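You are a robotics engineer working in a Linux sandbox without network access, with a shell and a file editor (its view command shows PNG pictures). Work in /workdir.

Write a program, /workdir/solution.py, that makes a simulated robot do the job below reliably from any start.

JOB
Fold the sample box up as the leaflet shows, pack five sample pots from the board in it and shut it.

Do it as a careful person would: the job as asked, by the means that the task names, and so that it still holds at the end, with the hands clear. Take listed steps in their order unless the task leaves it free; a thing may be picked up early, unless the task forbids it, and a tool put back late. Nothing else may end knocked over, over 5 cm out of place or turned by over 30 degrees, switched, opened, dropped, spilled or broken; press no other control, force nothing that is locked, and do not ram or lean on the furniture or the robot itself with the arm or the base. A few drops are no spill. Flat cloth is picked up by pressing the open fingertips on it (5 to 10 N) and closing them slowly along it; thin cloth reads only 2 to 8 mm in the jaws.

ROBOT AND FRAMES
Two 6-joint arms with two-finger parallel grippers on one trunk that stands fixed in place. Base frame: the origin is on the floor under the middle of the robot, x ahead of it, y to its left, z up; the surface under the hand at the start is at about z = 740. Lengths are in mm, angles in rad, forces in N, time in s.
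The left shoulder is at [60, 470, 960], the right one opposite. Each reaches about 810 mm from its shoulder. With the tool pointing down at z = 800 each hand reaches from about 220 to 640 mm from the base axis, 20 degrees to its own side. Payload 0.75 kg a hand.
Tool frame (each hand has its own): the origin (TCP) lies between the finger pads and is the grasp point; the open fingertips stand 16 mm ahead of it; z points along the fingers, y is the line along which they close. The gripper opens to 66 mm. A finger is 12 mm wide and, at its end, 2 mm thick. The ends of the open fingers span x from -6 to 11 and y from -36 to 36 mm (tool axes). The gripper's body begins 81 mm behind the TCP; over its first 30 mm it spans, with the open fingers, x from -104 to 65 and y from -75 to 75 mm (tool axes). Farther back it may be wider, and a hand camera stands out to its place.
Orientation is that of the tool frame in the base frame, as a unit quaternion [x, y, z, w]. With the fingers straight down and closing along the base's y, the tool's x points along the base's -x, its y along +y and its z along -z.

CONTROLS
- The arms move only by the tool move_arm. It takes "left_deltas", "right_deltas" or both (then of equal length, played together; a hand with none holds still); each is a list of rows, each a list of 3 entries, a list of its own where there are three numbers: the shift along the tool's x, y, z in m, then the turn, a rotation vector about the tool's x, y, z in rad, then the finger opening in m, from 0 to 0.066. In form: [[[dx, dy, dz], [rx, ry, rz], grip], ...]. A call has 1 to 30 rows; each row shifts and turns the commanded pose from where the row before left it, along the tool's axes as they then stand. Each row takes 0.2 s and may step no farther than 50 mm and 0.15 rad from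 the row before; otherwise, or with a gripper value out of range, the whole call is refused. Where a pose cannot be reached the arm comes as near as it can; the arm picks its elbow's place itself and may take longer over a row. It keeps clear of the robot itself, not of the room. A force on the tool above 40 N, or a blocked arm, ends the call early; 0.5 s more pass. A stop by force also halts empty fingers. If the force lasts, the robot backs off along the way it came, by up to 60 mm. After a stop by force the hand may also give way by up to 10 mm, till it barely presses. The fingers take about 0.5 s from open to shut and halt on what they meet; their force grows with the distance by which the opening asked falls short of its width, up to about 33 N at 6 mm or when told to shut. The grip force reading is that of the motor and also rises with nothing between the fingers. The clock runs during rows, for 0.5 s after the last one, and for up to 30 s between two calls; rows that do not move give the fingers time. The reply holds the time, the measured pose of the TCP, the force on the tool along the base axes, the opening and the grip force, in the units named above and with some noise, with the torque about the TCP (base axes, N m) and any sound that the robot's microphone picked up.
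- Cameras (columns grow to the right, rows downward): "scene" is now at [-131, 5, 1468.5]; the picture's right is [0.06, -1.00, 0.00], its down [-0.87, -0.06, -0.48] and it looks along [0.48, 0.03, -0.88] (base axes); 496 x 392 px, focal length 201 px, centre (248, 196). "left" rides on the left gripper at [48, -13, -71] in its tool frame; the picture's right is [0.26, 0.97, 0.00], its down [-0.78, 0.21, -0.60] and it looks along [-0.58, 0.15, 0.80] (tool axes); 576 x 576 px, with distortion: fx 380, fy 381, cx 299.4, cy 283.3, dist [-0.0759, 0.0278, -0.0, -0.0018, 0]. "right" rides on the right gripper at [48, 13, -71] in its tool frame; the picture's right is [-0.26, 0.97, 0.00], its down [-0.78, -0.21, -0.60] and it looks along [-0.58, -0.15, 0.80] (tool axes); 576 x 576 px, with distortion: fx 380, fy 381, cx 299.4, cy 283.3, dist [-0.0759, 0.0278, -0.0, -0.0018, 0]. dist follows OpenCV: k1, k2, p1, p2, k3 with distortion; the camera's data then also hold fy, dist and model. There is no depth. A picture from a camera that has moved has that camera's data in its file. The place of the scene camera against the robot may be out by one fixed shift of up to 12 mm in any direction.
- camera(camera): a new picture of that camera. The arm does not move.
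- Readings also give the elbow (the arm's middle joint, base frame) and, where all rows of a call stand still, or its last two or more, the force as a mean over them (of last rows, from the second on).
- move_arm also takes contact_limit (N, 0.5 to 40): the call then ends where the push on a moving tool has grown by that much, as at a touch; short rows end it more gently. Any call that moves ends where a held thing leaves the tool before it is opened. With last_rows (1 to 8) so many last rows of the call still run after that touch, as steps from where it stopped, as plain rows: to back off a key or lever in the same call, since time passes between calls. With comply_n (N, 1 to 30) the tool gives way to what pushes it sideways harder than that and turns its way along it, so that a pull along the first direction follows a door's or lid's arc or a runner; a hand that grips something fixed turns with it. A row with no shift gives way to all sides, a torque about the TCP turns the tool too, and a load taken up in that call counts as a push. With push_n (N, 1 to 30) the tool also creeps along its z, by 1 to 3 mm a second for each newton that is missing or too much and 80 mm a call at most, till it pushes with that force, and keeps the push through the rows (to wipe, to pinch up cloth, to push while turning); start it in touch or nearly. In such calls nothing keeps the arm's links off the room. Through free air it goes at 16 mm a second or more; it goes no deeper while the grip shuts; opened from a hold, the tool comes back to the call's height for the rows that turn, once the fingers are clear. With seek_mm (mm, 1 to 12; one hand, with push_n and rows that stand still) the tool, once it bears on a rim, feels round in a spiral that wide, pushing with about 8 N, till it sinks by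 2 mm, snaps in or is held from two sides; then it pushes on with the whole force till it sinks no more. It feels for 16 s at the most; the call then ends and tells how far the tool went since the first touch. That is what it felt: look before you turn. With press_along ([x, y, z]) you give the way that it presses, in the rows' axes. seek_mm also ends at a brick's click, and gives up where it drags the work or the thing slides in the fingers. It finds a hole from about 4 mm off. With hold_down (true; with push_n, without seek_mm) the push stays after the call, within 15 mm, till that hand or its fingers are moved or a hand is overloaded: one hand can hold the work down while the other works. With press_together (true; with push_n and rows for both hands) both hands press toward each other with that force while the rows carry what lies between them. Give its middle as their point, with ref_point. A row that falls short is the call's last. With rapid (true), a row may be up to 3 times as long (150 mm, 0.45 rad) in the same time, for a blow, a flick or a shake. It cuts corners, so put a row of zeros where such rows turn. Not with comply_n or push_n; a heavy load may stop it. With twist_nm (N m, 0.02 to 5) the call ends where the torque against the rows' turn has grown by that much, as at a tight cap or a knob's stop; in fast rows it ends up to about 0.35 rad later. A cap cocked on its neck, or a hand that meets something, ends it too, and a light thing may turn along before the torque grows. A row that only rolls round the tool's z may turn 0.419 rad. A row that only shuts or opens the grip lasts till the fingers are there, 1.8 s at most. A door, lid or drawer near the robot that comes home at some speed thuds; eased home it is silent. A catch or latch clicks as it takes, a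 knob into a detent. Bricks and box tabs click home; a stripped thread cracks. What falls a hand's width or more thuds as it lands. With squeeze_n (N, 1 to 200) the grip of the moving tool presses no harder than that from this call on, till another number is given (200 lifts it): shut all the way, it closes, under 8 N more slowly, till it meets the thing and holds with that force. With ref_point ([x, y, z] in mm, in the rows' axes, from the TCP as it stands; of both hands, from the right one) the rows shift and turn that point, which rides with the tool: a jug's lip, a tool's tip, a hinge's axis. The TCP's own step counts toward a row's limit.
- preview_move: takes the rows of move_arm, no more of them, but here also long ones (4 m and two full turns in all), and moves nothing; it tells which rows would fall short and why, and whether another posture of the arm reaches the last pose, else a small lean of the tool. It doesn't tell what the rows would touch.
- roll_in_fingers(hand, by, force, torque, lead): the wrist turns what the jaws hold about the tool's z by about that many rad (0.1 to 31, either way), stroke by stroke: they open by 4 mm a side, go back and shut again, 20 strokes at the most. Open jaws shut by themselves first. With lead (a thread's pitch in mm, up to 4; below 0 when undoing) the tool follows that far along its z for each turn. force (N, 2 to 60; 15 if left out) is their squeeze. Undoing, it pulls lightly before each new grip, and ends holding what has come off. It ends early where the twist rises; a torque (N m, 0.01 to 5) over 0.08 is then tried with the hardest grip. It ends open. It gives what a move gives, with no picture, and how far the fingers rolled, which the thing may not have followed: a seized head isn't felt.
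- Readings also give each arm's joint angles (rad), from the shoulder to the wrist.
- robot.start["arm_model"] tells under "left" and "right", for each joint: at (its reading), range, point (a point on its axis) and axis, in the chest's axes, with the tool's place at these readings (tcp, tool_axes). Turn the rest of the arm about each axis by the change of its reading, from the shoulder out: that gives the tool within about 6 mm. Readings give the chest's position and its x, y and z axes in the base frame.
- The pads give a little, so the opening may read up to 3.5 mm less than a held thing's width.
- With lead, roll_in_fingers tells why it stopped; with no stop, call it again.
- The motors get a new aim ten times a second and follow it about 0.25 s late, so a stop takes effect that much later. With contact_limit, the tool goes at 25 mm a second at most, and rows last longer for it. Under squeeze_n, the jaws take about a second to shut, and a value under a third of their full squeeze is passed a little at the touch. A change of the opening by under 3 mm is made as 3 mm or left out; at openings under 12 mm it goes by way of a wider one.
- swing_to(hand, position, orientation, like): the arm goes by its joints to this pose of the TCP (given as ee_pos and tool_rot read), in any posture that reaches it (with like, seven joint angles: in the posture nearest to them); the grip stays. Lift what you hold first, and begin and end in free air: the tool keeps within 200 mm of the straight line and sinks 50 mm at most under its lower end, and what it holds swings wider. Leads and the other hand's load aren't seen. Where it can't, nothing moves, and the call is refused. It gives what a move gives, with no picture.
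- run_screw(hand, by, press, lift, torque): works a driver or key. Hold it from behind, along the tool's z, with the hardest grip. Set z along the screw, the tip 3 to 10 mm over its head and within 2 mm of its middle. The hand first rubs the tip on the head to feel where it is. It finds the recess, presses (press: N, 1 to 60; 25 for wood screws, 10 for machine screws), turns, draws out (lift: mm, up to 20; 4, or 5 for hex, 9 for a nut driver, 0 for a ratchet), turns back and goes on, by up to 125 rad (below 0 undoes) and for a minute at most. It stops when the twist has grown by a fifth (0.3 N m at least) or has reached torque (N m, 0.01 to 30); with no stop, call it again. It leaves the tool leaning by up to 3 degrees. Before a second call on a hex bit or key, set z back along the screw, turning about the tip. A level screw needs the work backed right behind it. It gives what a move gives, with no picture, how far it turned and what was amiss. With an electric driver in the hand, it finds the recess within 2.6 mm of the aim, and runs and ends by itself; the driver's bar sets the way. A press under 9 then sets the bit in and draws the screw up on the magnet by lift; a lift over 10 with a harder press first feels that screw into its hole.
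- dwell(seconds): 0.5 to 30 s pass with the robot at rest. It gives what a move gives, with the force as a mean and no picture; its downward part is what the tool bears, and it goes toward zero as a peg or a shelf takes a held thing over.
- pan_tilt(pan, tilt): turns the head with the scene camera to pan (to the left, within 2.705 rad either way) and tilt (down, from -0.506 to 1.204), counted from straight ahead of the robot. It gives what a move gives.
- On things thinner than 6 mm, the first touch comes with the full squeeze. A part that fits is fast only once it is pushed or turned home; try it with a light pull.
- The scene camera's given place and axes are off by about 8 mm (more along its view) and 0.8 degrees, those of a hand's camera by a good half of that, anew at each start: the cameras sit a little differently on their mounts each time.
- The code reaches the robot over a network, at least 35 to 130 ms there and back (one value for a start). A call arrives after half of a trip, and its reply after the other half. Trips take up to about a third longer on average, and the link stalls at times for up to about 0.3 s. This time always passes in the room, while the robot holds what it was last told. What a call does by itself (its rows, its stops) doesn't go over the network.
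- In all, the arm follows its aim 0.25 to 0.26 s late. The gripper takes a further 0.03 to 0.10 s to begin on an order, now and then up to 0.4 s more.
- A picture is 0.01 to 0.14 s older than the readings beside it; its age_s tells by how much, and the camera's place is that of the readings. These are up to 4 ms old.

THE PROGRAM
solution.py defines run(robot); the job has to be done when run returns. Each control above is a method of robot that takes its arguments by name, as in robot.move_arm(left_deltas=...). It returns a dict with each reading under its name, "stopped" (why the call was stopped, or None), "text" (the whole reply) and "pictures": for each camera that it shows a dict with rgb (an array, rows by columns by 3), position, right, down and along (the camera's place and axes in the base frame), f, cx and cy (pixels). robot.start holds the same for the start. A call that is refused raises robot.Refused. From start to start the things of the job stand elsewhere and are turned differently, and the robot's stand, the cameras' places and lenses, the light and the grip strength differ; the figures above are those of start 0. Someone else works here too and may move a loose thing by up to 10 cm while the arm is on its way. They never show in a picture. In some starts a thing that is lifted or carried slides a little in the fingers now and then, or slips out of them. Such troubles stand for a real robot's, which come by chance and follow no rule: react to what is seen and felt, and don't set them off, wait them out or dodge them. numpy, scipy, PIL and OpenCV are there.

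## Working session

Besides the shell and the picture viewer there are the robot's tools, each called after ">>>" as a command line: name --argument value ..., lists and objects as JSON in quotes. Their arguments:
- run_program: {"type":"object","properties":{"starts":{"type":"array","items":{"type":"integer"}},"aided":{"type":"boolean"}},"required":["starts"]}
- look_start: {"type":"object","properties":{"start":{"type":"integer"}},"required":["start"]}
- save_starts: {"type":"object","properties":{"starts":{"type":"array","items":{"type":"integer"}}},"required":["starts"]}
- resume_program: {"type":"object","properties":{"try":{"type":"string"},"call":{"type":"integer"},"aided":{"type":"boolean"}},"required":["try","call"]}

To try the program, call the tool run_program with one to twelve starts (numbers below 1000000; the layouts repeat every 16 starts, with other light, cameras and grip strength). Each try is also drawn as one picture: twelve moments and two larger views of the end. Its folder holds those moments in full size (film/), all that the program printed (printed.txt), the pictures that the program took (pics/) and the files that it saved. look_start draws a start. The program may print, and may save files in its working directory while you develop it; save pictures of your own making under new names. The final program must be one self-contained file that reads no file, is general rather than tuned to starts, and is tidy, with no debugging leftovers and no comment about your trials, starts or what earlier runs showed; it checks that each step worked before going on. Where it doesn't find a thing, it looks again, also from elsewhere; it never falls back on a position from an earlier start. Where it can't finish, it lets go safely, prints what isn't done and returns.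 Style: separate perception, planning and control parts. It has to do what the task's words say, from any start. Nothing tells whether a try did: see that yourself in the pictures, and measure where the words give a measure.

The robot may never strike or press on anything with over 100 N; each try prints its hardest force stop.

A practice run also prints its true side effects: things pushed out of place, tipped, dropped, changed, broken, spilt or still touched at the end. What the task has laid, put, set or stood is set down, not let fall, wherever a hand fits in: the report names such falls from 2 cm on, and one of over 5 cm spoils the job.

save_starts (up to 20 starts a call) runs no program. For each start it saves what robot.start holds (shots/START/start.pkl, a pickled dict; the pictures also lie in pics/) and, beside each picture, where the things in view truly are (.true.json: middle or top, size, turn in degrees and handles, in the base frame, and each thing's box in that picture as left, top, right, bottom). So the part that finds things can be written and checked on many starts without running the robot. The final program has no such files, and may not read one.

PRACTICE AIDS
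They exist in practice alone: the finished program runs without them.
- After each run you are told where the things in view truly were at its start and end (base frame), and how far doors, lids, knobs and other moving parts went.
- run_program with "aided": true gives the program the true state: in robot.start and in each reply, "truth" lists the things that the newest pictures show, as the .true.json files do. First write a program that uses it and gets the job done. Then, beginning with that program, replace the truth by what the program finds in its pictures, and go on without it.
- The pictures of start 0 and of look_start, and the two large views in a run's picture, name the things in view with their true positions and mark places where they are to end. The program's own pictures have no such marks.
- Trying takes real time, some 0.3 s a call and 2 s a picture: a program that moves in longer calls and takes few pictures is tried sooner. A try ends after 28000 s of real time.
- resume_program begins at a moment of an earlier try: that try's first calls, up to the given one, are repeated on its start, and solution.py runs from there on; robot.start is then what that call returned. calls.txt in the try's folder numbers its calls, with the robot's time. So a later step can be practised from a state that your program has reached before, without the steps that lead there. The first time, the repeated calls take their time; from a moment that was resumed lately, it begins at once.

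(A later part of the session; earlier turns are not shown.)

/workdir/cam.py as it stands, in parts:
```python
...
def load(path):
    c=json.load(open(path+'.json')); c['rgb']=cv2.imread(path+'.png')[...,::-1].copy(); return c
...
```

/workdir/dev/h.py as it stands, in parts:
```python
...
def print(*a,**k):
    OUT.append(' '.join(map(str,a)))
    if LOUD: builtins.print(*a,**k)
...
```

```bash
cd /workdir; cat src/d_control.py; cat dev/h.py; cat dev/x3.py dev/x5.py dev/x6.py; cat o.sh
```

```text
# ======================================================================================================================
# Control
# ======================================================================================================================

SAG = np.array([0.0, 2.1, 2.0, 6.0, 3.0, 0.0]) / 1000
FRICTION = np.array([0.3, 5.6, 4.5, 2.3, 3.3, 2.5]) / 1000
FRICTION_PER_LOAD = np.array([0.0, 1.0, 1.0, 5.0, 3.0, 0.0]) / 1000
ROW_SHIFT, ROW_TURN, ROW_JOINT, ROWS_PER_CALL, MOST_PAUSES = 42.0, 0.14, 0.17, 30, 8


@dataclass
class Servo:
    """What is known of one arm: the joint angles ordered and aimed at, and the way that each joint last went."""
    ordered: np.ndarray
    aim: np.ndarray
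    grip: float
    drift: np.ndarray = field(default_factory=lambda: np.zeros(6))
    in_step: bool = False


class Rig:
    """Moves the soft arms to true poses, allowing for their calibration, sag, friction and load."""

    def __init__(self, robot):
        self.robot, self.reading = robot, robot.start
        self.calibration = first_calibrations(robot.start)
        self.servo = {hand: Servo(self.read_joints(hand), self.read_joints(hand), self.gap(hand)) for hand in HANDS}

    def read_joints(self, hand):
        return read_joints(self.reading, hand)

    def joints(self, hand):
        return self.read_joints(hand) + self.calibration[hand].joints

    def gap(self, hand):
        return read_gap(self.reading, hand)

    def balls(self, hand):
        return Arm(hand, self.joints(hand)).balls(self.gap(hand))[None]

    def force(self, hand):
        return np.array(self.reading[hand + '_ft_force'], float)

    def torque(self, hand):
        return np.array(self.reading[hand + '_torque'], float)

    def pose(self, hand, side=0):
        """Where the hand truly is, as a stroke of one pose."""
        arm, gap = Arm(hand, self.joints(hand)), self.gap(hand)
        tip = arm.tcp + self.calibration[hand].shift + arm.rot @ fingertip(arm.rot, side, gap)
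        return Stroke.of_tip(tip, arm.rot, gap, side, self.servo[hand].grip)

    def locate(self, hand, stroke):
        """Where the point of the hand truly is that the stroke's last pose has as its tip."""
        now = self.pose(hand)
        return now.tcp[0] + now.rot[0] @ stroke.rot[-1].T @ (stroke.tip[-1] - stroke.tcp[-1])

    def follow(self, hand, stroke, **options):
        """Plays a stroke; tells whether it ran to its end."""
        calibration = self.calibration[hand]
        joints = solve_arm(hand, stroke.tcp - calibration.shift, stroke.rot)
        if joint_room(hand, joints).min() < -15:
            raise Trouble(f'a pose is beyond the reach of the {hand} arm')
        load = Arm(hand, joints).torques(stroke.tip - calibration.shift, stroke.force)
        return self.follow_joints(hand, joints, stroke.grip, load, **options)

    def follow_joints(self, hand, joints, grips, load=0.0, carrying=False, **options):
        """Unless a thing is being carried, it is no reason to stop that the fingers lose touch."""
        servo, other = self.servo[hand], self.servo[OTHER[hand]]
        orders, grips = self.orders_for(hand, joints, load), np.broadcast_to(grips, len(joints))
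        done, pauses = 0, 0
        while done < len(orders):
            rows, served, kept = [], [], other.ordered
            for number in range(done, len(orders)):
                more = self.rows_between(hand, servo.ordered, orders[number], grips[number])
                if len(rows) + len(more) > ROWS_PER_CALL and rows:
                    break
                rows, served = rows + more, served + [number] * len(more)
                servo.ordered, servo.grip = orders[number], float(grips[number])
            done = served[-1] + 1
            if not self.call('move_arm', **{hand + '_deltas': rows}, **options):
                row, pauses = re.search(r'row (\d+).*left the tool', self.reading['stopped']), pauses + 1
                if carrying or not row or pauses > MOST_PAUSES:
                    return False
                self.restore(OTHER[hand], kept)
                done = min(served[int(row[1]) - 1] + 1, len(orders) - 1)
        return True

    def orders_for(self, hand, joints, load):
        servo, aims = self.servo[hand], joints - self.calibration[hand].joints
        weights = Arm(hand, joints).weight_torques()
        orders = aims + load / JOINT_STIFFNESS - SAG * weights
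        for aim, order, weight in zip(aims, orders, weights):
            servo.drift, servo.aim = np.clip(servo.drift + (aim - servo.aim) / 0.004, -1, 1), aim
            order += servo.drift * (FRICTION + FRICTION_PER_LOAD * np.abs(weight))
        return np.clip(orders, JOINT_RANGE[:, 0] + 0.002, JOINT_RANGE[:, 1] - 0.002)

    def restore(self, hand, order):
        """Gives a hand back the order that a stop has taken from it."""
        servo = self.servo[hand]
        rows, servo.ordered = self.rows_between(hand, servo.ordered, order, servo.grip), order
        self.call('move_arm', **{hand + '_deltas': rows})

    @staticmethod
    def rows_between(hand, start, end, grip):
        for count in itertools.count(max(1, int(np.ceil(np.abs(end - start).max() / ROW_JOINT)))):
            arm = Arm(hand, np.linspace(start, end, count + 1))
            back = np.swapaxes(arm.rot[:-1], 1, 2)
            shifts, turns = rotate(back, np.diff(arm.tcp, axis=0)), to_rotvec(back @ arm.rot[1:])
            if np.linalg.norm(shifts, axis=1).max() <= ROW_SHIFT and np.linalg.norm(turns, axis=1).max() <= ROW_TURN:
                return [[list(shift / 1000), list(by), float(grip) / 1000] for shift, by in zip(shifts, turns)]

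    def call(self, control, **arguments):
        try:
            self.reading = getattr(self.robot, control)(**arguments)
        except self.robot.Refused as refusal:
            for hand in HANDS:
                self.lose_step(hand)
            raise Trouble(f'{control} was refused: {refusal}') from None
        if self.reading['stopped']:
            for hand in HANDS:
                self.lose_step(hand)
        return not self.reading['stopped']

    def lose_step(self, hand):
        """After a stop the robot holds the arm where it is, without pushing; its aim is no longer known exactly."""
        servo, joints = self.servo[hand], self.read_joints(hand)
        servo.ordered, servo.in_step = joints - SAG * Arm(hand, self.joints(hand)).weight_torques(), False

    def regain_step(self, hand):
        """In free air, sets the robot's aim to the one on record, which rows can only change by steps."""
        servo = self.servo[hand]
        if not servo.in_step:
            arm = Arm(hand, servo.ordered)
            servo.in_step = self.call('swing_to', hand=hand, position=arm.tcp.tolist(),
                                      orientation=Rotation.from_matrix(arm.rot).as_quat().tolist())

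    def move(self, hand, stroke, **options):
        if not self.follow(hand, stroke, **options):
            raise Trouble(f'the {hand} hand was stopped: {self.reading["stopped"]}')

    def wait(self, seconds):
        self.call('dwell', seconds=seconds)

    def press(self, hand, pose, newtons):
        """Feels for the level surface that the pose names, from just above it, and presses a fingertip on it."""
        calibration, astray = self.calibration[hand], 0.0
        for stroke in (pose[[0] * 3].shifted(vectors(0, 0, [6, 3, 1])) + pose.pushing(-3 * Z), pose[[0, 0]].pushing(-newtons * Z)):
            self.move(hand, stroke)
            found = self.locate(hand, pose)[2] - pose.tip[0, 2]
            astray += found
            if abs(astray) > 9:
                break
            calibration.shift = calibration.shift - Z * found
            self.servo[hand].aim = self.read_joints(hand)
        if abs(astray) > 9 or self.force(hand)[2] < newtons / 4:
            calibration.shift = calibration.shift + Z * (astray - found * (abs(astray) > 9))
            raise Trouble(f'the {hand} hand did not come to press where it should')

    def picture(self, camera):
        self.wait(0.5)
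        reply = self.robot.camera(camera=camera)
        return View(camera, reply['pictures'][camera], self.reading, self.calibration)


# ---- development harness ----
import pickle,glob,io,time,os,traceback
np.set_printoptions(precision=1,suppress=True,linewidth=220)
G=globals()
import builtins,sys
OUT=[]
def print(*a,**k):
    OUT.append(' '.join(map(str,a)))
    if LOUD: builtins.print(*a,**k)
LOUD=False
def fail():
    t=traceback.format_exc(limit=-3);OUT.append(t);builtins.print(' | '.join(l.strip() for l in t.split('\n') if l.strip().startswith(('File','<','T','V','I','K','A','N')))[-400:])
class Pk(pickle.Pickler):
    def persistent_id(s,o):
        if isinstance(o,type) and G.get(o.__name__) is o and o.__module__==Trouble.__module__: return o.__name__
        if isinstance(o,Spy): return 'ROBOT'
class Up(pickle.Unpickler):
    robot=None
    def persistent_load(s,n): return s.robot if n=='ROBOT' else G[n]
def dumps(o): f=io.BytesIO();Pk(f).dump(o);return f.getvalue()
def loads(b,robot=None): u=Up(io.BytesIO(b));u.robot=robot;return u.load()
def ab(k): return ''.join(w[0] for w in k.split()).upper() if k!='lid' else 'LID'
class Spy:
    def __init__(s,robot):
        s.r,s.Refused,s.start,s.truth,s.n=robot,robot.Refused,robot.start,{},0;s.log=[];s.take(robot.start)
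    def take(s,r):
        pots=[t for t in r.get('truth') or [] if t['name']=='sample pot' and 'centre' in t]
        if pots: s.truth['pots']=pots
        for t in r.get('truth') or []: s.truth[t['name'].replace('sample box ','')]=t
        s.time=r.get('time',getattr(s,'time',0));s.last=r
    def __getattr__(s,k):
        f=getattr(s.r,k)
        def g(**kw):
            r=f(**kw);s.n+=1;s.take(r)
            s.log.append(f"{s.n} {k} "+' '.join(f"{h[0]} {np.round(r[h+'_ee_pos'],1)} F{np.round(r[h+'_ft_force'])} g{r[h+'_finger_gap']}" for h in HANDS if h+'_deltas' in kw)+f" {len(kw.get('left_deltas',kw.get('right_deltas',[])))}")
            if r.get('stopped') and 'left the tool' not in r['stopped']: print('\n'.join('      '+l for l in s.log[-3:]))
            if r.get('stopped'): print('   STOP',s.n,k,r['stopped'][:90])
            snd=[l for l in r.get('text','').split('\n') if re.search('click|sound|hear|thud|crack|microph',l)]
            if snd: print('   SOUND',s.n,snd,[k for k in r if re.search('sound|hear|mic',k)])
            if 'short' in r.get('text',''): print('   SHORT',s.n,[l for l in r['text'].split('\n') if 'short' in l][0][:160])
            return r
        return g
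    def box(s):
        t=s.truth['sample box'];return Box(*t['centre'][:2],t['yaw'],{n:s.truth.get(n,{}).get('now',0.) for n in list(PANELS)[1:]})
LAST={}
def show(b):
    ch={k:a for k,a in b.angles.items() if abs(a-LAST.get(k,0))>1.5};LAST.update(ch)
    return f"{b.x:.0f},{b.y:.0f},{b.yaw:.0f} "+' '.join(f'{ab(k)}:{a:.0f}' for k,a in ch.items())
class Dev(Job):
    cheat=False;quiet=False;film=()
    def __init__(s,robot,prev=None):
        s.spy=Spy(robot);s.marks={};s.looks=[];s.stage=None;s.extra={}
        if not robot.start.get('time',1)>0: Job.__init__(s,s.spy)
        else:
            for f in sorted(glob.glob('/workdir/runs/*/marks.pkl'))[::-1]:
                s.marks=pickle.load(open(f,'rb'))
                if any(abs(v[0]-robot.start['time'])<.35 for v in s.marks.values()): print(f);break
            else: raise Trouble('no mark')
            s.stage=min(s.marks,key=lambda k:abs(s.marks[k][0]-robot.start['time']));t,s.spy.n,b=s.marks[s.stage]
            print('resume',s.stage,t,robot.start['time']);st,T=loads(b,s.spy);s.__dict__.update(st);s.spy.truth={**T,**s.spy.truth}
            s.marks={k:v for k,v in s.marks.items() if v[0]<=t}
    def state(s): return {k:v for k,v in s.__dict__.items() if k not in('spy','marks','looks','stage')}
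    def mark(s,name):
        r=s.rig.reading;s.rig.reading={k:v for k,v in r.items() if k!='pictures'}
        s.marks[name]=(s.spy.time,s.spy.n,dumps((s.state(),s.spy.truth)));s.rig.reading=r
        print(f'== {name} call {s.spy.n} t {s.spy.time:.0f}',show(s.spy.box()) if 'sample box' in s.spy.truth else '')
    def do(s,name,f,*a):
        if name in s.marks: return
        f(*a);s.mark(name)
    def note(s,tag,*v):
        if not s.quiet: print('  ',tag,*[x if isinstance(x,str) else np.round(x,1) for x in v],'|',show(s.spy.box()) if 'sample box' in s.spy.truth else '')
    def tip(s,tag,hand,side=0):
        F=s.spy.box().frame;p=s.rig.pose(hand,side);s.note(f'{tag} {hand[0]}',F.into(p.tip[0]),s.rig.force(hand)@F.rot,s.rig.gap(hand))
    def trace(s,tag,hand,stroke,parts=1,**kw):
        for rows in np.array_split(np.arange(len(stroke)),parts):
            part=stroke[rows];s.rig.move(hand,part,**kw);F=s.world.box.frame
            s.note(tag,F.into(part.tip[-1]).round(),'err',(s.rig.locate(hand,part)-part.tip[-1])@F.rot,'F',(s.rig.force(hand)@F.rot).round(),s.rig.gap(hand))
            if s.film: s.spy.camera(camera=hand);print('      ',' '.join(f'{ab(k)} {s.spy.box().frame.into(s.spy.truth[k]["centre"]).round()}' for k in s.film))
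    def sight(s,view,reach=0,sweep=0):
        aided='sample box' in s.spy.truth
        s.looks.append(dumps(dict(n=s.spy.n,world=s.world,reach=reach,truth=s.spy.box() if aided else None,views=[packview(view)])))
        if aided and s.cheat: s.world.box=s.world.box.bent(s.spy.box().angles)
        b,share=Job.sight(s,view,reach,sweep)
        if aided:
            t=s.spy.box();d=b.place-t.place;d[2]=wrap(d[2])
            if not s.quiet: print('   fit',s.spy.n,view.camera[0],reach,f'{share:.2f}',d,' '.join(f'{ab(k)}:{a-t.angles[k]:+.0f}' for k,a in b.angles.items() if abs(a-t.angles[k])>3))
            if s.cheat: b=b.bent(t.angles)
        return b,share
    def folding(s,groups):
        while True:
            agenda=[g for g in ([st for st in g if st.name not in s.marks] for g in FOLDING) if g]
            if not agenda or not any(st in g for g in FOLDING[:groups] for st in agenda[0]): return
            n=s.spy.n;plan,step=s.next_step(agenda,any(f'before {st.name}' in s.marks for st in agenda[0]))
            if s.spy.n>n: s.mark(f'before {step.name}')
            print('  plan',step.name,plan.hand,round(plan.merit),plan.way.cost)
            s.do(step.name,getattr(s,'fold_'+step.kind),plan,step)
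    def packing(s):
        while len(s.world.packed)<5:
            t=time.time();plan=plan_packing(s.world)
            print('  carry',plan.hand,plan.start.round(),plan.goal.round(),round(plan.merit),'lean',np.degrees(np.arccos(-plan.pick.rot[0,2,2])).round(),f'{time.time()-t:.1f}s')
            s.carry(plan);s.mark(f'pot {len(s.marks)}')
            if 'pots' in s.spy.truth: print('     ',[s.spy.box().frame.into(t['centre']).round().tolist() for t in s.spy.truth['pots']])
    def save(s):
        open('out.txt','w').write('\n'.join(OUT)+'\n');open('log.txt','w').write('\n'.join(s.spy.log));pickle.dump(s.marks,open('marks.pkl','wb'));pickle.dump(s.looks,open('looks.pkl','wb'))
def packview(v):
    d=dict(v.__dict__);d['tones']=cv2.imencode('.jpg',np.clip(np.exp(v.tones)-10,0,255).round().astype(np.uint8),[1,97,cv2.IMWRITE_JPEG_SAMPLING_FACTOR,cv2.IMWRITE_JPEG_SAMPLING_FACTOR_444])[1];d['blind']=np.packbits(v.blind);return d
def unpackview(d):
    v=View.__new__(View);v.__dict__.update(d);v.tones=np.log(cv2.imdecode(d['tones'],1).astype(np.float32)+10);v.blind=np.unpackbits(d['blind'])[:v.tones[...,0].size].reshape(v.tones.shape[:2])>0;return v
def run(robot):
    j=Dev(robot);j.cheat=True;rig=j.rig
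    try:
        j.do('survey',j.survey);j.folding(7);j.packing()
    except Exception: fail()
    finally: j.save()
def run(robot):
    j=Dev(robot);j.cheat=True;rig=j.rig;e=j.extra
    def first():
        t=time.time();plan,step=j.next_step(FOLDING[-1:]);print(plan.hand,plan.merit,plan.way.cost,plan.partner.merit,plan.partner.way.cost);j.mark('before lid');j.fold_lid(plan,step)
    try:
        j.do('swept',first);t,front,back=e['tuck'],e['front'],e['back']
        j.trace('take',front,t['take']);j.mark('backed')
        j.trace('push',front,t['push'],3);rig.picture(front)
        j.trace('tuck',front,t['tuck'],2);j.mark('in')
        j.trace('slip',front,t['slip'],2)
        j.trace('press',front,t['press'],4);rig.picture(front);j.mark('shut')
        rig.wait(5)
        j.trace('off',front,t['leave'],4);rig.wait(5);j.note('after');rig.picture(front)
        j.trace('off',back,e['sweep']['leave'],2);rig.wait(10);j.note('after');rig.picture(back)
        print([j.spy.truth[k]['now'] for k in ('back wall','lid','lid flap')])
    except Exception: fail()
    finally: j.save()
def run(robot):
    j=Dev(robot);j.cheat=True;rig=j.rig;e=j.extra
    def first():
        t=time.time();plan,step=j.next_step(FOLDING[-1:]);print(plan.hand,plan.merit,plan.way.cost,plan.partner.merit,plan.partner.way.cost);j.mark('before lid');j.fold_lid(plan,step)
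    try:
        j.do('swept',first);t,front,back=e['tuck'],e['front'],e['back']
        j.trace('slip',front,t['slip'],2)
        j.trace('press',front,t['press'],4);rig.picture(front);j.mark('shut')
        rig.wait(5)
        j.trace('off',front,t['leave'],4);rig.wait(5);j.note('after');rig.picture(front)
        j.trace('off',back,e['sweep']['leave'],2);rig.wait(10);j.note('after');rig.picture(back)
        print([j.spy.truth[k]['now'] for k in ('back wall','lid','lid flap')])
    except Exception: fail()
    finally: j.save()
#!/bin/bash
cd /workdir; n=$(ls runs | tail -1 | cut -c1-3); for d in runs/${n}_*; do echo "## $d"; sed -n '/^resume/,$p;' $d/out.txt | grep . -q && sed -n '/^resume/,$p' $d/out.txt | cut -c1-${W:-170} || cut -c1-${W:-170} $d/out.txt; done | grep -v "${X:-^$}"
```

```bash
cd /workdir; cat src/b_vision.py
```

```text
# ======================================================================================================================
# Perception: models of the things are laid over the pictures and moved until their edges match
# ======================================================================================================================

# How the logarithms of red, green and blue rise from the surroundings into a thing; UNKNOWN takes any change.
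CARD_TONE, BOARD_TONE, WHITE_TONE, UNKNOWN = np.array([[-1.2, 3.4, -1.2], [-3, 6.3, -3], [0, 0, 0.8], [0, 0, 0]])
ANY_TONES = np.array([[0, 1, 0], [-1, 2, -1], [1.5, 0, -1.5]], np.float32)
CLEAR_EDGE = 0.2
JOINT_DOUBT = np.radians([0.5, 1.2, 1.5, 2.0, 3.0, 2.0])
MOUNT_DOUBT = {'scene': (8, 8, 8, 0.8, 0.8, 0.8), 'left': (4, 4, 4, 0.3, 0.3, 0.3), 'right': (4, 4, 4, 0.3, 0.3, 0.3)}
POSE_DOUBT = (0.8, 0.8, 0.8, 0.2, 0.2, 0.2)


@dataclass
class Calibration:
    """Where a camera is said to sit on its hand, and how the arm and the camera differ from what is said."""
    seat: Frame = None
    joints: np.ndarray = field(default_factory=lambda: np.zeros(6))
    shift: np.ndarray = field(default_factory=lambda: np.zeros(3))
    mount: np.ndarray = field(default_factory=lambda: np.zeros(6))


def read_pose(reading, hand):
    return np.array(reading[hand + '_ee_pos'], float), Rotation.from_quat(reading[hand + '_tool_rot']).as_matrix()


def read_joints(reading, hand):
    return solve_arm(hand, *read_pose(reading, hand))


def read_gap(reading, hand):
    return float(np.clip(reading[hand + '_finger_gap'], 0, FULL_GAP))


def read_camera(picture):
    axes = Rotation.from_matrix(np.column_stack([picture['right'], picture['down'], picture['along']]))
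    return Frame(np.array(picture['position'], float), axes.as_matrix())


def first_calibrations(start):
    seats = {hand: Frame(*read_pose(start, hand)).inverse() @ read_camera(start['pictures'][hand]) for hand in HANDS}
    return {camera: Calibration(seats.get(camera)) for camera in ('scene',) + HANDS}


class View:
    """One picture and the place of the camera that took it."""

    def __init__(self, camera, picture, reading, calibrations):
        self.camera, self.calibrations = camera, calibrations
        self.tones = np.log(cv2.GaussianBlur(picture['rgb'].astype(np.float32), (0, 0), 0.8) + 10)
        self.focal = np.array([picture['f'], picture.get('fy', picture['f'])])
        self.centre = np.array([picture['cx'], picture['cy']])
        self.distortion = np.array(picture.get('dist', np.zeros(5)), float)
        self.joints = {hand: read_joints(reading, hand) for hand in HANDS}
        self.gaps = {hand: read_gap(reading, hand) for hand in HANDS}
        self.mounted = calibrations[camera].seat or read_camera(picture)
        if camera in HANDS:
            tool = read_camera(picture) @ self.mounted.inverse()
            self.joints[camera] = solve_arm(camera, tool.origin, tool.rot)
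        self.nudge = np.zeros(6)
        self.blind = self.find_blind()

    def carrier(self):
        """The true frame of the hand that carries the camera."""
        if self.camera not in HANDS:
            return Frame.flat(0, 0, 0)
        calibration = self.calibrations[self.camera]
        arm = Arm(self.camera, self.joints[self.camera] + calibration.joints)
        return Frame(arm.tcp + calibration.shift, arm.rot) @ Frame.of_step(self.nudge)

    def frame(self):
        return self.carrier() @ self.mounted @ Frame.of_step(self.calibrations[self.camera].mount)

    def project(self, points):
        """Pixels of points given in the camera's frame."""
        flat = points[..., :2] / np.maximum(points[..., 2:], 1)
        x, y = flat[..., 0], flat[..., 1]
        k1, k2, p1, p2, _ = self.distortion
        r2 = np.minimum(x * x + y * y, 2.5)
        skew = np.stack([2 * p1 * x * y + p2 * (r2 + 2 * x * x), p1 * (r2 + 2 * y * y) + 2 * p2 * x * y], -1)
        return (flat * (1 + k1 * r2 + k2 * r2 * r2)[..., None] + skew) * self.focal + self.centre

    def rays(self, pixels):
        matrix = np.array([[self.focal[0], 0, self.centre[0]], [0, self.focal[1], self.centre[1]], Z])
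        flat = cv2.undistortPoints(np.asarray(pixels, float).reshape(-1, 1, 2), matrix, self.distortion)[:, 0]
        return unit(vectors(*flat.T, 1)) @ self.frame().rot.T

    def find_blind(self, cell=4):
        """The pixels in which the robot itself, or the rim of the picture, is in the way."""
        rows, columns = self.tones.shape[:2]
        grid = np.stack(np.meshgrid(np.arange(cell / 2, columns, cell), np.arange(cell / 2, rows, cell)), -1)
        eye, rays = self.frame().origin, self.rays(grid)
        blind = PLINTH.hides(eye, eye + 1500 * rays, 6)
        for hand in HANDS:
            if hand == self.camera:
                centres, radii = self.carrier().out(hand_balls(self.gaps[hand])) - eye, HAND_BALLS[:, 3] + 3
                centres, radii = centres[BALL_SIDES != 0], radii[BALL_SIDES != 0]
            else:
                arm = Arm(hand, self.joints[hand] + self.calibrations[hand].joints)
                centres, radii = arm.balls(self.gaps[hand]) - eye, BALL_RADII + 8
            ahead = np.maximum(rays @ centres.T, 0)
            blind |= ((centres ** 2).sum(-1) - ahead ** 2 < radii ** 2).any(-1)
        blind = cv2.resize(blind.reshape(grid.shape[:2]).astype(np.uint8), (columns, rows), interpolation=0)
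        return np.pad(blind[3:-3, 3:-3], 3, constant_values=1) > 0

    def index(self, pixels):
        rows, columns = self.blind.shape
        return (np.clip(pixels[..., 1] + 0.5, 0, rows - 1).astype(int),
                np.clip(pixels[..., 0] + 0.5, 0, columns - 1).astype(int))

    def match(self, inner, outer, tone):
        """For each row of pairs of points in the camera's frame, how well the pairs lie across edges."""
        inner, outer = self.index(self.project(inner)), self.index(self.project(outer))
        strength = edge_strength(self.tones[inner] - self.tones[outer], tone) / CLEAR_EDGE
        return (np.clip(strength - 0.4, -0.4, 1) * ~(self.blind[inner] | self.blind[outer])).mean(-1)


def edge_strength(change, tone):
    strength = (change * tone).sum(-1)
    return strength if tone.any(-1).all() else np.where(tone.any(-1), strength, np.linalg.norm(change @ ANY_TONES.T, axis=-1))


@dataclass
class Edges:
    """Points on the edges of a thing, each with the way along and out of the edge, its tone and the part it is on."""
    points: np.ndarray
    along: np.ndarray
    outward: np.ndarray
    tone: np.ndarray
    part: np.ndarray

    @staticmethod
    def of_outline(corners, step, tone, part=0, closed=True):
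        """For corners that run counterclockwise round a flat face."""
        corners = np.asarray(corners, float)
        ends = np.roll(corners, -1, axis=0)
        normal = unit(np.cross(corners - corners[0], ends - corners[0]).sum(0))
        points, along = [], []
        for a, b in zip(corners, ends if closed else ends[:-1]):
            count = int(np.linalg.norm(b - a) / step + 0.3)
            points += [a + (b - a) * (i + 0.5) / count for i in range(count)]
            along += [unit(b - a)] * count
        return Edges(np.array(points), np.array(along), np.cross(along, normal), np.tile(tone, (len(points), 1)),
                     np.full(len(points), part))

    def __len__(self):
        return len(self.points)

    def __add__(self, other):
        return Edges(*(np.concatenate(pair) for pair in zip(vars(self).values(), vars(other).values())))

    def __getitem__(self, chosen):
        return Edges(*(part[chosen] for part in vars(self).values()))

    def placed(self, frames):
        origins, rots = np.array([f.origin for f in frames])[self.part], np.array([f.rot for f in frames])[self.part]
        return Edges(rotate(rots, self.points) + origins, rotate(rots, self.along), rotate(rots, self.outward),
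                     self.tone, np.zeros_like(self.part))


class Shape:
    """A rigid thing on the table, with the numbers that place it: x, y and yaw."""

    def __init__(self, values, outline=None):
        self.values, self.outline = np.array(values, float), outline

    def frames(self, view):
        return [on_table(self.values[:3])]

    def edges(self, view):
        return self.outline


def trace_blank():
    """The edges of all panels, and for each point on a crease the number of the panel that turns about it."""
    def rectangle(xs, ys):
        return vectors(np.take(sorted(xs), (0, 1, 1, 0)), np.take(sorted(ys), (0, 0, 1, 1)), CARD)

    names, traced, creases = list(PANELS), [], []
    for number, (name, panel) in enumerate(PANELS.items()):
        corners = vectors(*panel.outline.T, CARD)
        if cv2.contourArea(panel.outline.astype(np.float32), oriented=True) < 0:
            corners = corners[::-1]
        edges = Edges.of_outline(corners, 5, CARD_TONE, number)
        crease = np.zeros(len(edges), int)
        for other, neighbour in enumerate(PANELS.values()):
            beyond = (edges.points + 1.2 * edges.outward)[:, :2]
            meets = [cv2.pointPolygonTest(neighbour.outline.astype(np.float32), tuple(p), False) > 0 for p in beyond]
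            if other != number:
                crease[meets] = max(number, other)
        if name == 'inner wall':
            on_tab = (np.abs(np.abs(edges.points[:, 0]) - np.mean(TAB_SPAN)) < np.ptp(TAB_SPAN) / 2)
            edges.points[on_tab & (edges.outward[:, 1] < -0.9), 1] -= TAB_LENGTH
        traced.append(edges)
        creases.append(crease)
    for side in (-1, 1):
        slot = Edges.of_outline(rectangle(np.multiply(side, SLOT_SPAN), SLOT_ROW), 4, -CARD_TONE, names.index('base'))
        traced.append(slot)
        creases.append(np.zeros(len(slot), int))
    return sum(traced[1:], traced[0]), np.concatenate(creases)


BLANK_EDGES, BLANK_CREASES = trace_blank()


class BoxShape(Shape):
    """The box, with the angle of every panel after its place."""

    def __init__(self, box):
        super().__init__(np.r_[box.place, list(box.angles.values())])

    @property
    def box(self):
        return Box(*self.values[:3], dict(zip(list(PANELS)[1:], self.values[3:])))

    def frames(self, view):
        return list(self.box.panel_frames().values())

    def edges(self, view):
        frames, eye = self.frames(view), view.frame().origin
        angles = np.r_[90.0, self.values[3:]]
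        edges = BLANK_EDGES[np.abs(angles[BLANK_CREASES]) > 30]
        creased = BLANK_CREASES[np.abs(angles[BLANK_CREASES]) > 30] > 0
        raised = np.array([frame.rot[2, 2] < 0.97 or frame.out(PANELS[name].frame.origin)[2] > TABLE_Z + 8
                           for name, frame in zip(PANELS, frames)])[edges.part]
        edges.tone[raised | creased] = UNKNOWN
        edges.points[raised, 2] = CARD / 2
        placed = edges.placed(frames)
        near = placed.points + 5 * unit(eye - placed.points)
        hidden = [solid.hides(eye, near) & (edges.part != part) for part, solid in enumerate(self.box.solids().values())]
        return edges[~np.any(hidden, axis=0)]


class PotShape(Shape):
    """A pot, placed by x, y, an idle yaw and the height of its foot over the table."""

    def frames(self, view):
        return [Frame.flat(*self.values[:2], 0, TABLE_Z + self.values[3])]

    def edges(self, view):
        circle = np.linspace(0, 360, 36, endpoint=False)
        outward = vectors(cosd(circle), sind(circle), 0)
        rim = Edges(POT_RADIUS * outward + POT_HEIGHT * Z, np.cross(Z, outward), outward,
                    np.tile(WHITE_TONE, (len(circle), 1)), np.zeros(len(circle), int))
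        rim.points[outward @ self.frames(view)[0].into(view.frame().origin) > POT_RADIUS, 2] -= POT_LID
        return rim


class Fingers(Shape):
    """The two open fingers of the hand that carries the camera."""

    def frames(self, view):
        return [view.carrier()]

    def edges(self, view):
        lines = []
        for side in (-1, 1):
            inner, outer = vectors([-1.14, 9.12], side * (view.gaps[view.camera] / 2 - 0.18), TIP_AHEAD)
            corners = [inner + vectors(-10.2, 2.4 * side, -30), inner, outer, outer + vectors(5, 10.7 * side, -25)]
            lines.append(Edges.of_outline(corners, 1.6, UNKNOWN, closed=False))
        return lines[0] + lines[1]


class Sighting:
    """One thing in one view: where its edges should show, and where edges do show nearby."""

    def __init__(self, view, shape, screens=()):
        self.view, self.shape, self.screens = view, shape, screens

    def visible(self):
        edges = self.shape.edges(self.view)
        points, frame = edges.placed(self.shape.frames(self.view)).points, self.view.frame()
        local = frame.into(points)
        seen = local[:, 2] > 20
        if not isinstance(self.shape, Fingers):
            seen &= ~self.view.blind[self.view.index(self.view.project(local))]
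        for solid in self.screens:
            seen &= ~solid.hides(frame.origin, points)
        return edges[seen]

    def pixels(self, offset=0.0):
        points = self.edges.placed(self.shape.frames(self.view)).points
        return self.view.project(self.view.frame().into(points + offset))

    def measure(self, reach):
        self.edges = self.visible()
        placed, pixels = self.edges.placed(self.shape.frames(self.view)), self.pixels()
        self.normals = unit(self.pixels(placed.along) - pixels)[:, ::-1] * (1, -1)
        self.normals *= np.sign(((self.pixels(placed.outward) - pixels) * self.normals).sum(-1) + 1e-9)[:, None]
        self.found, self.weights = pixels, np.zeros(len(pixels))
        if not len(pixels):
            return
        steps = np.arange(-reach - 1.5, reach + 1.6, 0.5)
        line = (pixels[:, None] + steps[:, None] * self.normals[:, None]).astype(np.float32)
        tones = cv2.remap(self.view.tones, line, None, cv2.INTER_LINEAR, borderMode=cv2.BORDER_REPLICATE)
        strength, steps = edge_strength(tones[:, :-4] - tones[:, 4:], self.edges.tone[:, None]), steps[2:-2]
        best = np.argmax((strength * np.exp(-0.5 * (steps / reach) ** 2))[:, 1:-1], axis=1) + 1
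        before, peak, after = (strength[np.arange(len(best)), best + k] for k in (-1, 0, 1))
        between = np.clip((before - after) / np.minimum(before + after - 2 * peak, -1e-6) / 2, -1, 1)
        self.found = pixels + (steps[best] + between / 2)[:, None] * self.normals
        self.weights = np.clip(2 * peak / CLEAR_EDGE - 0.3, 0, 1)

    def misses(self):
        return ((self.found - self.pixels()) * self.normals).sum(-1)

    def agreement(self):
        """For each visible point of an edge, how far the picture bears it out."""
        self.measure(4)
        return self.weights * (np.abs(self.misses()) < 2.2)


def adjust(sightings, unknowns, reaches):
    """Changes the unknowns, given as (values, expected values, doubts), until the models' edges lie on the pictures'."""
    free = [(values, i, mean, doubt) for values, means, doubts in unknowns
            for i, (mean, doubt) in enumerate(zip(np.broadcast_to(means, len(values)).tolist(), doubts)) if doubt > 0]
    for reach in reaches:
        for sighting in sightings:
            sighting.measure(reach)
        misses, weights = np.concatenate([s.misses() for s in sightings]), np.concatenate([s.weights for s in sightings])
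        slopes = np.zeros((len(misses), len(free)))
        for column, (values, i, _, doubt) in enumerate(free):
            values[i] += doubt / 100
            slopes[:, column] = 100 * (misses - np.concatenate([s.misses() for s in sightings]))
            values[i] -= doubt / 100
        astray, step = np.array([(mean - values[i]) / doubt for values, i, mean, doubt in free]), np.zeros(len(free))
        for _ in range(8):
            trust = slopes.T * weights / (1 + ((misses - slopes @ step) / (reach / 4)) ** 2) / 4
            step = np.linalg.solve(trust @ slopes + np.eye(len(free)), trust @ misses + astray)
        for (values, i, _, doubt), change in zip(free, step):
            values[i] += change * doubt


def grid(*axes):
    return np.stack(np.meshgrid(*axes, indexing='ij'), -1).reshape(-1, len(axes))


def around(middle, reach, step):
    return middle + step * np.arange(-round(reach / step), round(reach / step) + 1)


def rate_places(view, shape, places, slack, count=110):
    """How well the picture shows the thing at each of many places (x, y, yaw), give or take the slack."""
    edges = shape.edges(view).placed(shape.frames(view))
    edges = edges[np.unique(np.linspace(0, len(edges) - 1, count).astype(int))]
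    home, camera = on_table(shape.values[:3]), view.frame()
    pairs = [home.into(edges.points + way * slack * edges.outward) for way in (-1, 1)]
    ratings = []
    for some in np.array_split(places, len(places) // 2000 + 1):
        rots, origins = np.swapaxes(turn(2, some[:, 2]), 1, 2), vectors(some[:, :1], some[:, 1:2], TABLE_Z)
        ratings.append(view.match(*(camera.into(points @ rots + origins) for points in pairs), edges.tone))
    return np.concatenate(ratings)


def search(view, shape, places, step, yaw_step):
    """Puts the thing at the best of these places, which lie a step apart; tells how well it shows there."""
    ratings = rate_places(view, shape, places, step)
    best = places[np.argsort(ratings)[-40:]]
    finer = (best[:, None] + grid(*[around(0, s / 2, s / 4) for s in (step, step, yaw_step)])).reshape(-1, 3)
    ratings = rate_places(view, shape, finer, max(step / 2, 3.0), 300)
    shape.values[:3] = finer[np.argmax(ratings)]
    return ratings.max()


def align(view, shape, reach):
    """Turns a hand's view by up to so many degrees, till the thing shows where it is held to be."""
    edges = Sighting(view, shape).visible().placed(shape.frames(view))
    camera, hand = view.frame(), view.carrier()
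    turns = grid(around(0, reach, 0.8), around(0, reach, 0.8), around(0, reach, 2.0))
    rots = Rotation.from_rotvec(turns, degrees=True).as_matrix()
    slack = 0.014 * np.linalg.norm(edges.points - camera.origin, axis=1, keepdims=True)
    ratings = view.match(*(camera.into(edges.points + way * slack * edges.outward) @ rots for way in (-1, 1)), edges.tone)
    rot = view.mounted.rot @ rots[np.argmax(ratings)] @ view.mounted.rot.T
    pivot = hand.into(camera.origin)
    view.nudge[:] = np.r_[pivot - rot @ pivot, np.degrees(to_rotvec(rot))]
    view.blind = view.find_blind()


def find_mount(view):
    """From the sight of its own fingers, finds where a hand's camera sits."""
    fingers, mount = Fingers([]), view.calibrations[view.camera].mount
    sighting = Sighting(view, fingers)
    mount[:] = 0
    sighting.measure(1)
    shifts = grid(around(0, 13, 1), around(0, 12, 1), around(0, 14, 2))
    pixels = view.project(view.mounted.into(sighting.edges.points) - shifts[:, None])
    tones = cv2.GaussianBlur(view.tones, (0, 0), 1.5)
    change = tones[view.index(pixels - 3 * sighting.normals)] - tones[view.index(pixels + 3 * sighting.normals)]
    mount[:3] = shifts[np.argmax(np.minimum(edge_strength(change, UNKNOWN), 0.4).mean(-1))]
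    adjust([sighting], [(mount, 0, MOUNT_DOUBT[view.camera])], (8, 5, 3))
    return sighting.agreement().mean()


def calibrate(views, shape):
    """Finds the errors of the arms and cameras, together with the place of the box, from several views of it."""
    calibrations, sightings = views[0].calibrations, [Sighting(view, shape) for view in views]
    unknowns = [(shape.values, shape.values, (30, 30, 10))]
    for camera in sorted({view.camera for view in views}):
        unknowns.append((calibrations[camera].mount, 0, MOUNT_DOUBT[camera]))
        if camera in HANDS:
            unknowns += [(calibrations[camera].joints, 0, JOINT_DOUBT), (calibrations[camera].shift, 0, (1.5, 1.5, 1.5))]
    for view in views:
        if view.camera in HANDS:
            sightings.append(Sighting(view, Fingers([])))
            unknowns.append((view.nudge, 0, POSE_DOUBT))
    adjust(sightings, unknowns, (5, 4, 3))
    return [s.agreement().mean() for s in sightings]


def find_blank(view):
    shape = BoxShape(Box(400, 0, 0))
    search(view, shape, grid(np.arange(190, 680, 14.0), np.arange(-480, 560, 14.0), np.arange(-180, 180, 6.0)), 14, 6)
    sighting = Sighting(view, shape)
    adjust([sighting], [(shape.values, shape.values, (30, 30, 10))], (3, 2))
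    return shape if sighting.agreement().sum() > 130 else None


def find_pots(view, middle, reach, foot, least=0.45):
    """The pots that stand at this height near a place, the clearest first."""
    eye = view.frame().origin
    step = max(2.0, np.linalg.norm(eye - vectors(*middle, TABLE_Z)) / 250)
    places = grid(around(middle[0], reach[0], step), around(middle[1], reach[1], step), [0.0])
    ratings = rate_places(view, PotShape([*middle, 0, foot]), places, 2 + step / 2)
    pots = []
    while ratings.max() > least and len(pots) < 2 * POT_COUNT:
        pot = PotShape([*places[np.argmax(ratings)], foot])
        adjust([Sighting(view, pot)], [(pot.values, pot.values, (5, 5))], (4, 3))
        ratings[np.linalg.norm(places[:, :2] - pot.values[:2], axis=1) < 1.7 * POT_RADIUS] = -1
        pots.append(vectors(*pot.values[:2], TABLE_Z + foot))
    return pots


def find_board(view, pots):
    middle = np.median(pots, axis=0)
    corners = vectors(*(np.array([(-1, -1), (1, -1), (1, 1), (-1, 1)]) * BOARD_HALF[:2]).T, 2 * BOARD_HALF[2])
    shape = Shape([*middle[:2], 0], Edges.of_outline(corners, 5, BOARD_TONE))
    places = grid(around(middle[0], 60, 6), around(middle[1], 60, 6), np.arange(0, 180, 3.0))
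    inside = np.abs(rotate(turn(2, -places[:, 2:]), np.array(pots) - vectors(places[:, :1], places[:, 1:2], 0)))
    carried = (inside[..., :2] < np.array(BOARD_HALF[:2]) - POT_RADIUS / 2).all(-1).sum(-1)
    search(view, shape, places[carried == carried.max()], 6, 3)
    adjust([Sighting(view, shape, map(pot_solid, pots))], [(shape.values, shape.values, (4, 4, 2))], (2,))
    return shape.values


def find_leaflet(view):
    """The place of the leaflet, which faces the robot, or None."""
    shape = Shape([600, 400, -90], Edges.of_outline(LEAFLET_SHEET, 8, WHITE_TONE))
    places = grid(np.arange(300, 950, 16.0), np.arange(-800, 800, 16.0), np.arange(-150, -29, 5.0))
    if search(view, shape, places, 16, 5) < 0.4:
        return None
    adjust([Sighting(view, shape)], [(shape.values, shape.values, (10, 10, 4))], (3, 2))
    return shape.values


def fit_box(views, box, screens, reaches=(12, 8, 5, 3)):
    """Fits a box that is nearly right to these views, and tells how well they bear it out, from 0 to 1."""
    shape = BoxShape(box)
    sightings = [Sighting(view, shape, screens) for view in views]
    doubts = [6, 6, 2] + [4 * (angle > 10) for angle in box.angles.values()]
    unknowns = [(shape.values, shape.values.copy(), doubts)] + [(view.nudge, 0, POSE_DOUBT) for view in views]
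    adjust(sightings, unknowns, reaches)
    agreement = np.concatenate([s.agreement() for s in sightings])
    weights = 1 + np.concatenate([s.edges.tone.any(-1) for s in sightings])
    return shape.box, (weights * agreement).sum() / (weights.sum() + 20)


def find_box(view, box, screens, reach, sweep):
    """Looks for the box, in the shape that it is held to have, within so many mm and degrees of its last place."""
    shape = BoxShape(box)
    step = np.linalg.norm(view.frame().origin - box.frame.origin) / 60
    yaw_step = step / 2.5
    search(view, shape, grid(around(box.x, reach, step), around(box.y, reach, step), around(box.yaw, sweep, yaw_step)), step, yaw_step)
    return fit_box([view], shape.box, screens, (6, 4, 3))
```

```bash
cd /workdir; ls -la runs/*/looks.pkl | awk '{print $5,$9}' | tail -50 | tr '\n' ' '; ls tmp | tr '\n' ' '; cat tmp/w1.py | head -40; python - <<'E'
import json,glob
for s in (0,1,2,3,7):
    f=glob.glob(f'shots/{s}/pics/*scene*.true.json')
    if f:
        t=json.load(open(f[0]));t=t if isinstance(t,list) else t.get('things',t)
        print(s,[ (x['name']) for x in t if 'box ' not in x['name']])
E
```

```text
1339561 runs/038_start7/looks.pkl 605298 runs/039_start7/looks.pkl 448920 runs/040_start7/looks.pkl 298645 runs/041_start7/looks.pkl 300482 runs/042_start7/looks.pkl 149619 runs/043_start7/looks.pkl 145732 runs/044_start7/looks.pkl 2492462 runs/045_start7/looks.pkl 149668 runs/046_start7/looks.pkl 363544 runs/047_start0/looks.pkl 2505662 runs/047_start7/looks.pkl 3075465 runs/047_start9/looks.pkl 900510 runs/048_start7/looks.pkl 149106 runs/049_start7/looks.pkl 597906 runs/050_start7/looks.pkl 895073 runs/051_start7/looks.pkl 849801 runs/052_start7/looks.pkl 594259 runs/053_start7/looks.pkl 146784 runs/054_start7/looks.pkl 1336691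 runs/055_start7/looks.pkl 1490534 runs/056_start7/looks.pkl 5 runs/057_start7/looks.pkl 302287 runs/058_start7/looks.pkl 300901 runs/059_start7/looks.pkl 148537 runs/060_start7/looks.pkl 148437 runs/061_start7/looks.pkl 1340804 runs/062_start7/looks.pkl 301894 runs/063_start7/looks.pkl 302101 runs/064_start7/looks.pkl 5 runs/065_start7/looks.pkl 152576 runs/066_start7/looks.pkl 153293 runs/067_start7/looks.pkl 5 runs/068_start7/looks.pkl 146948 runs/069_start7/looks.pkl 149498 runs/070_start7/looks.pkl 149970 runs/071_start7/looks.pkl 1192888 runs/072_start7/looks.pkl 595103 runs/073_start7/looks.pkl 5 runs/074_start7/looks.pkl 152834 runs/075_start7/looks.pkl 147434 runs/076_start7/looks.pkl 5 runs/077_start7/looks.pkl 5 runs/078_start7/looks.pkl 5 runs/079_start7/looks.pkl 5 runs/080_start7/looks.pkl 593691 runs/081_start7/looks.pkl 5 runs/082_start7/looks.pkl 5 runs/083_start7/looks.pkl 5 runs/084_start7/looks.pkl 5 runs/085_start7/looks.pkl S.py a.png b.png fit004.pkl fit4.pkl l0.png l1.py l2.py lf.py lf2.py o1 o2 p1.py p2.py p3.py p3.txt p4.py pl.py plot.py pv.py q.py s0.png scenes0.png scenes1.png src_v1 src_v2 src_v3 src_v4 src_v5 t0.py t1.py t2.py top.py w1.py w2.py w3.py why.py exec(open('tmp/why.py').read())
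def mark(run,name):
    m=pickle.load(open(f'/workdir/runs/{run}/marks.pkl','rb'));return loads(m[name][2])[0]
def rows(way,hand,w):
    F=w.box.frame@way.frame
    for n,s in way.strokes.items():
        p=s.placed(F);q=solve_arm(hand,p.tcp,p.rot);jr=joint_room(hand,q);i=jr.argmin()
        print('   ',n,round(jr.min()),i,np.round(q[i],2).tolist())
0 ['sample box', 'sample pot', 'sample pot', 'sample pot', 'sample pot', 'sample pot', 'board']
1 ['sample box', 'sample pot', 'sample pot', 'sample pot', 'sample pot', 'sample pot', 'board']
2 ['sample box', 'sample pot', 'sample pot', 'sample pot', 'sample pot', 'sample pot']
3 ['sample box', 'sample pot', 'sample pot', 'sample pot', 'sample pot', 'sample pot', 'board']
7 ['sample box', 'sample pot', 'sample pot', 'sample pot', 'sample pot', 'sample pot']
```

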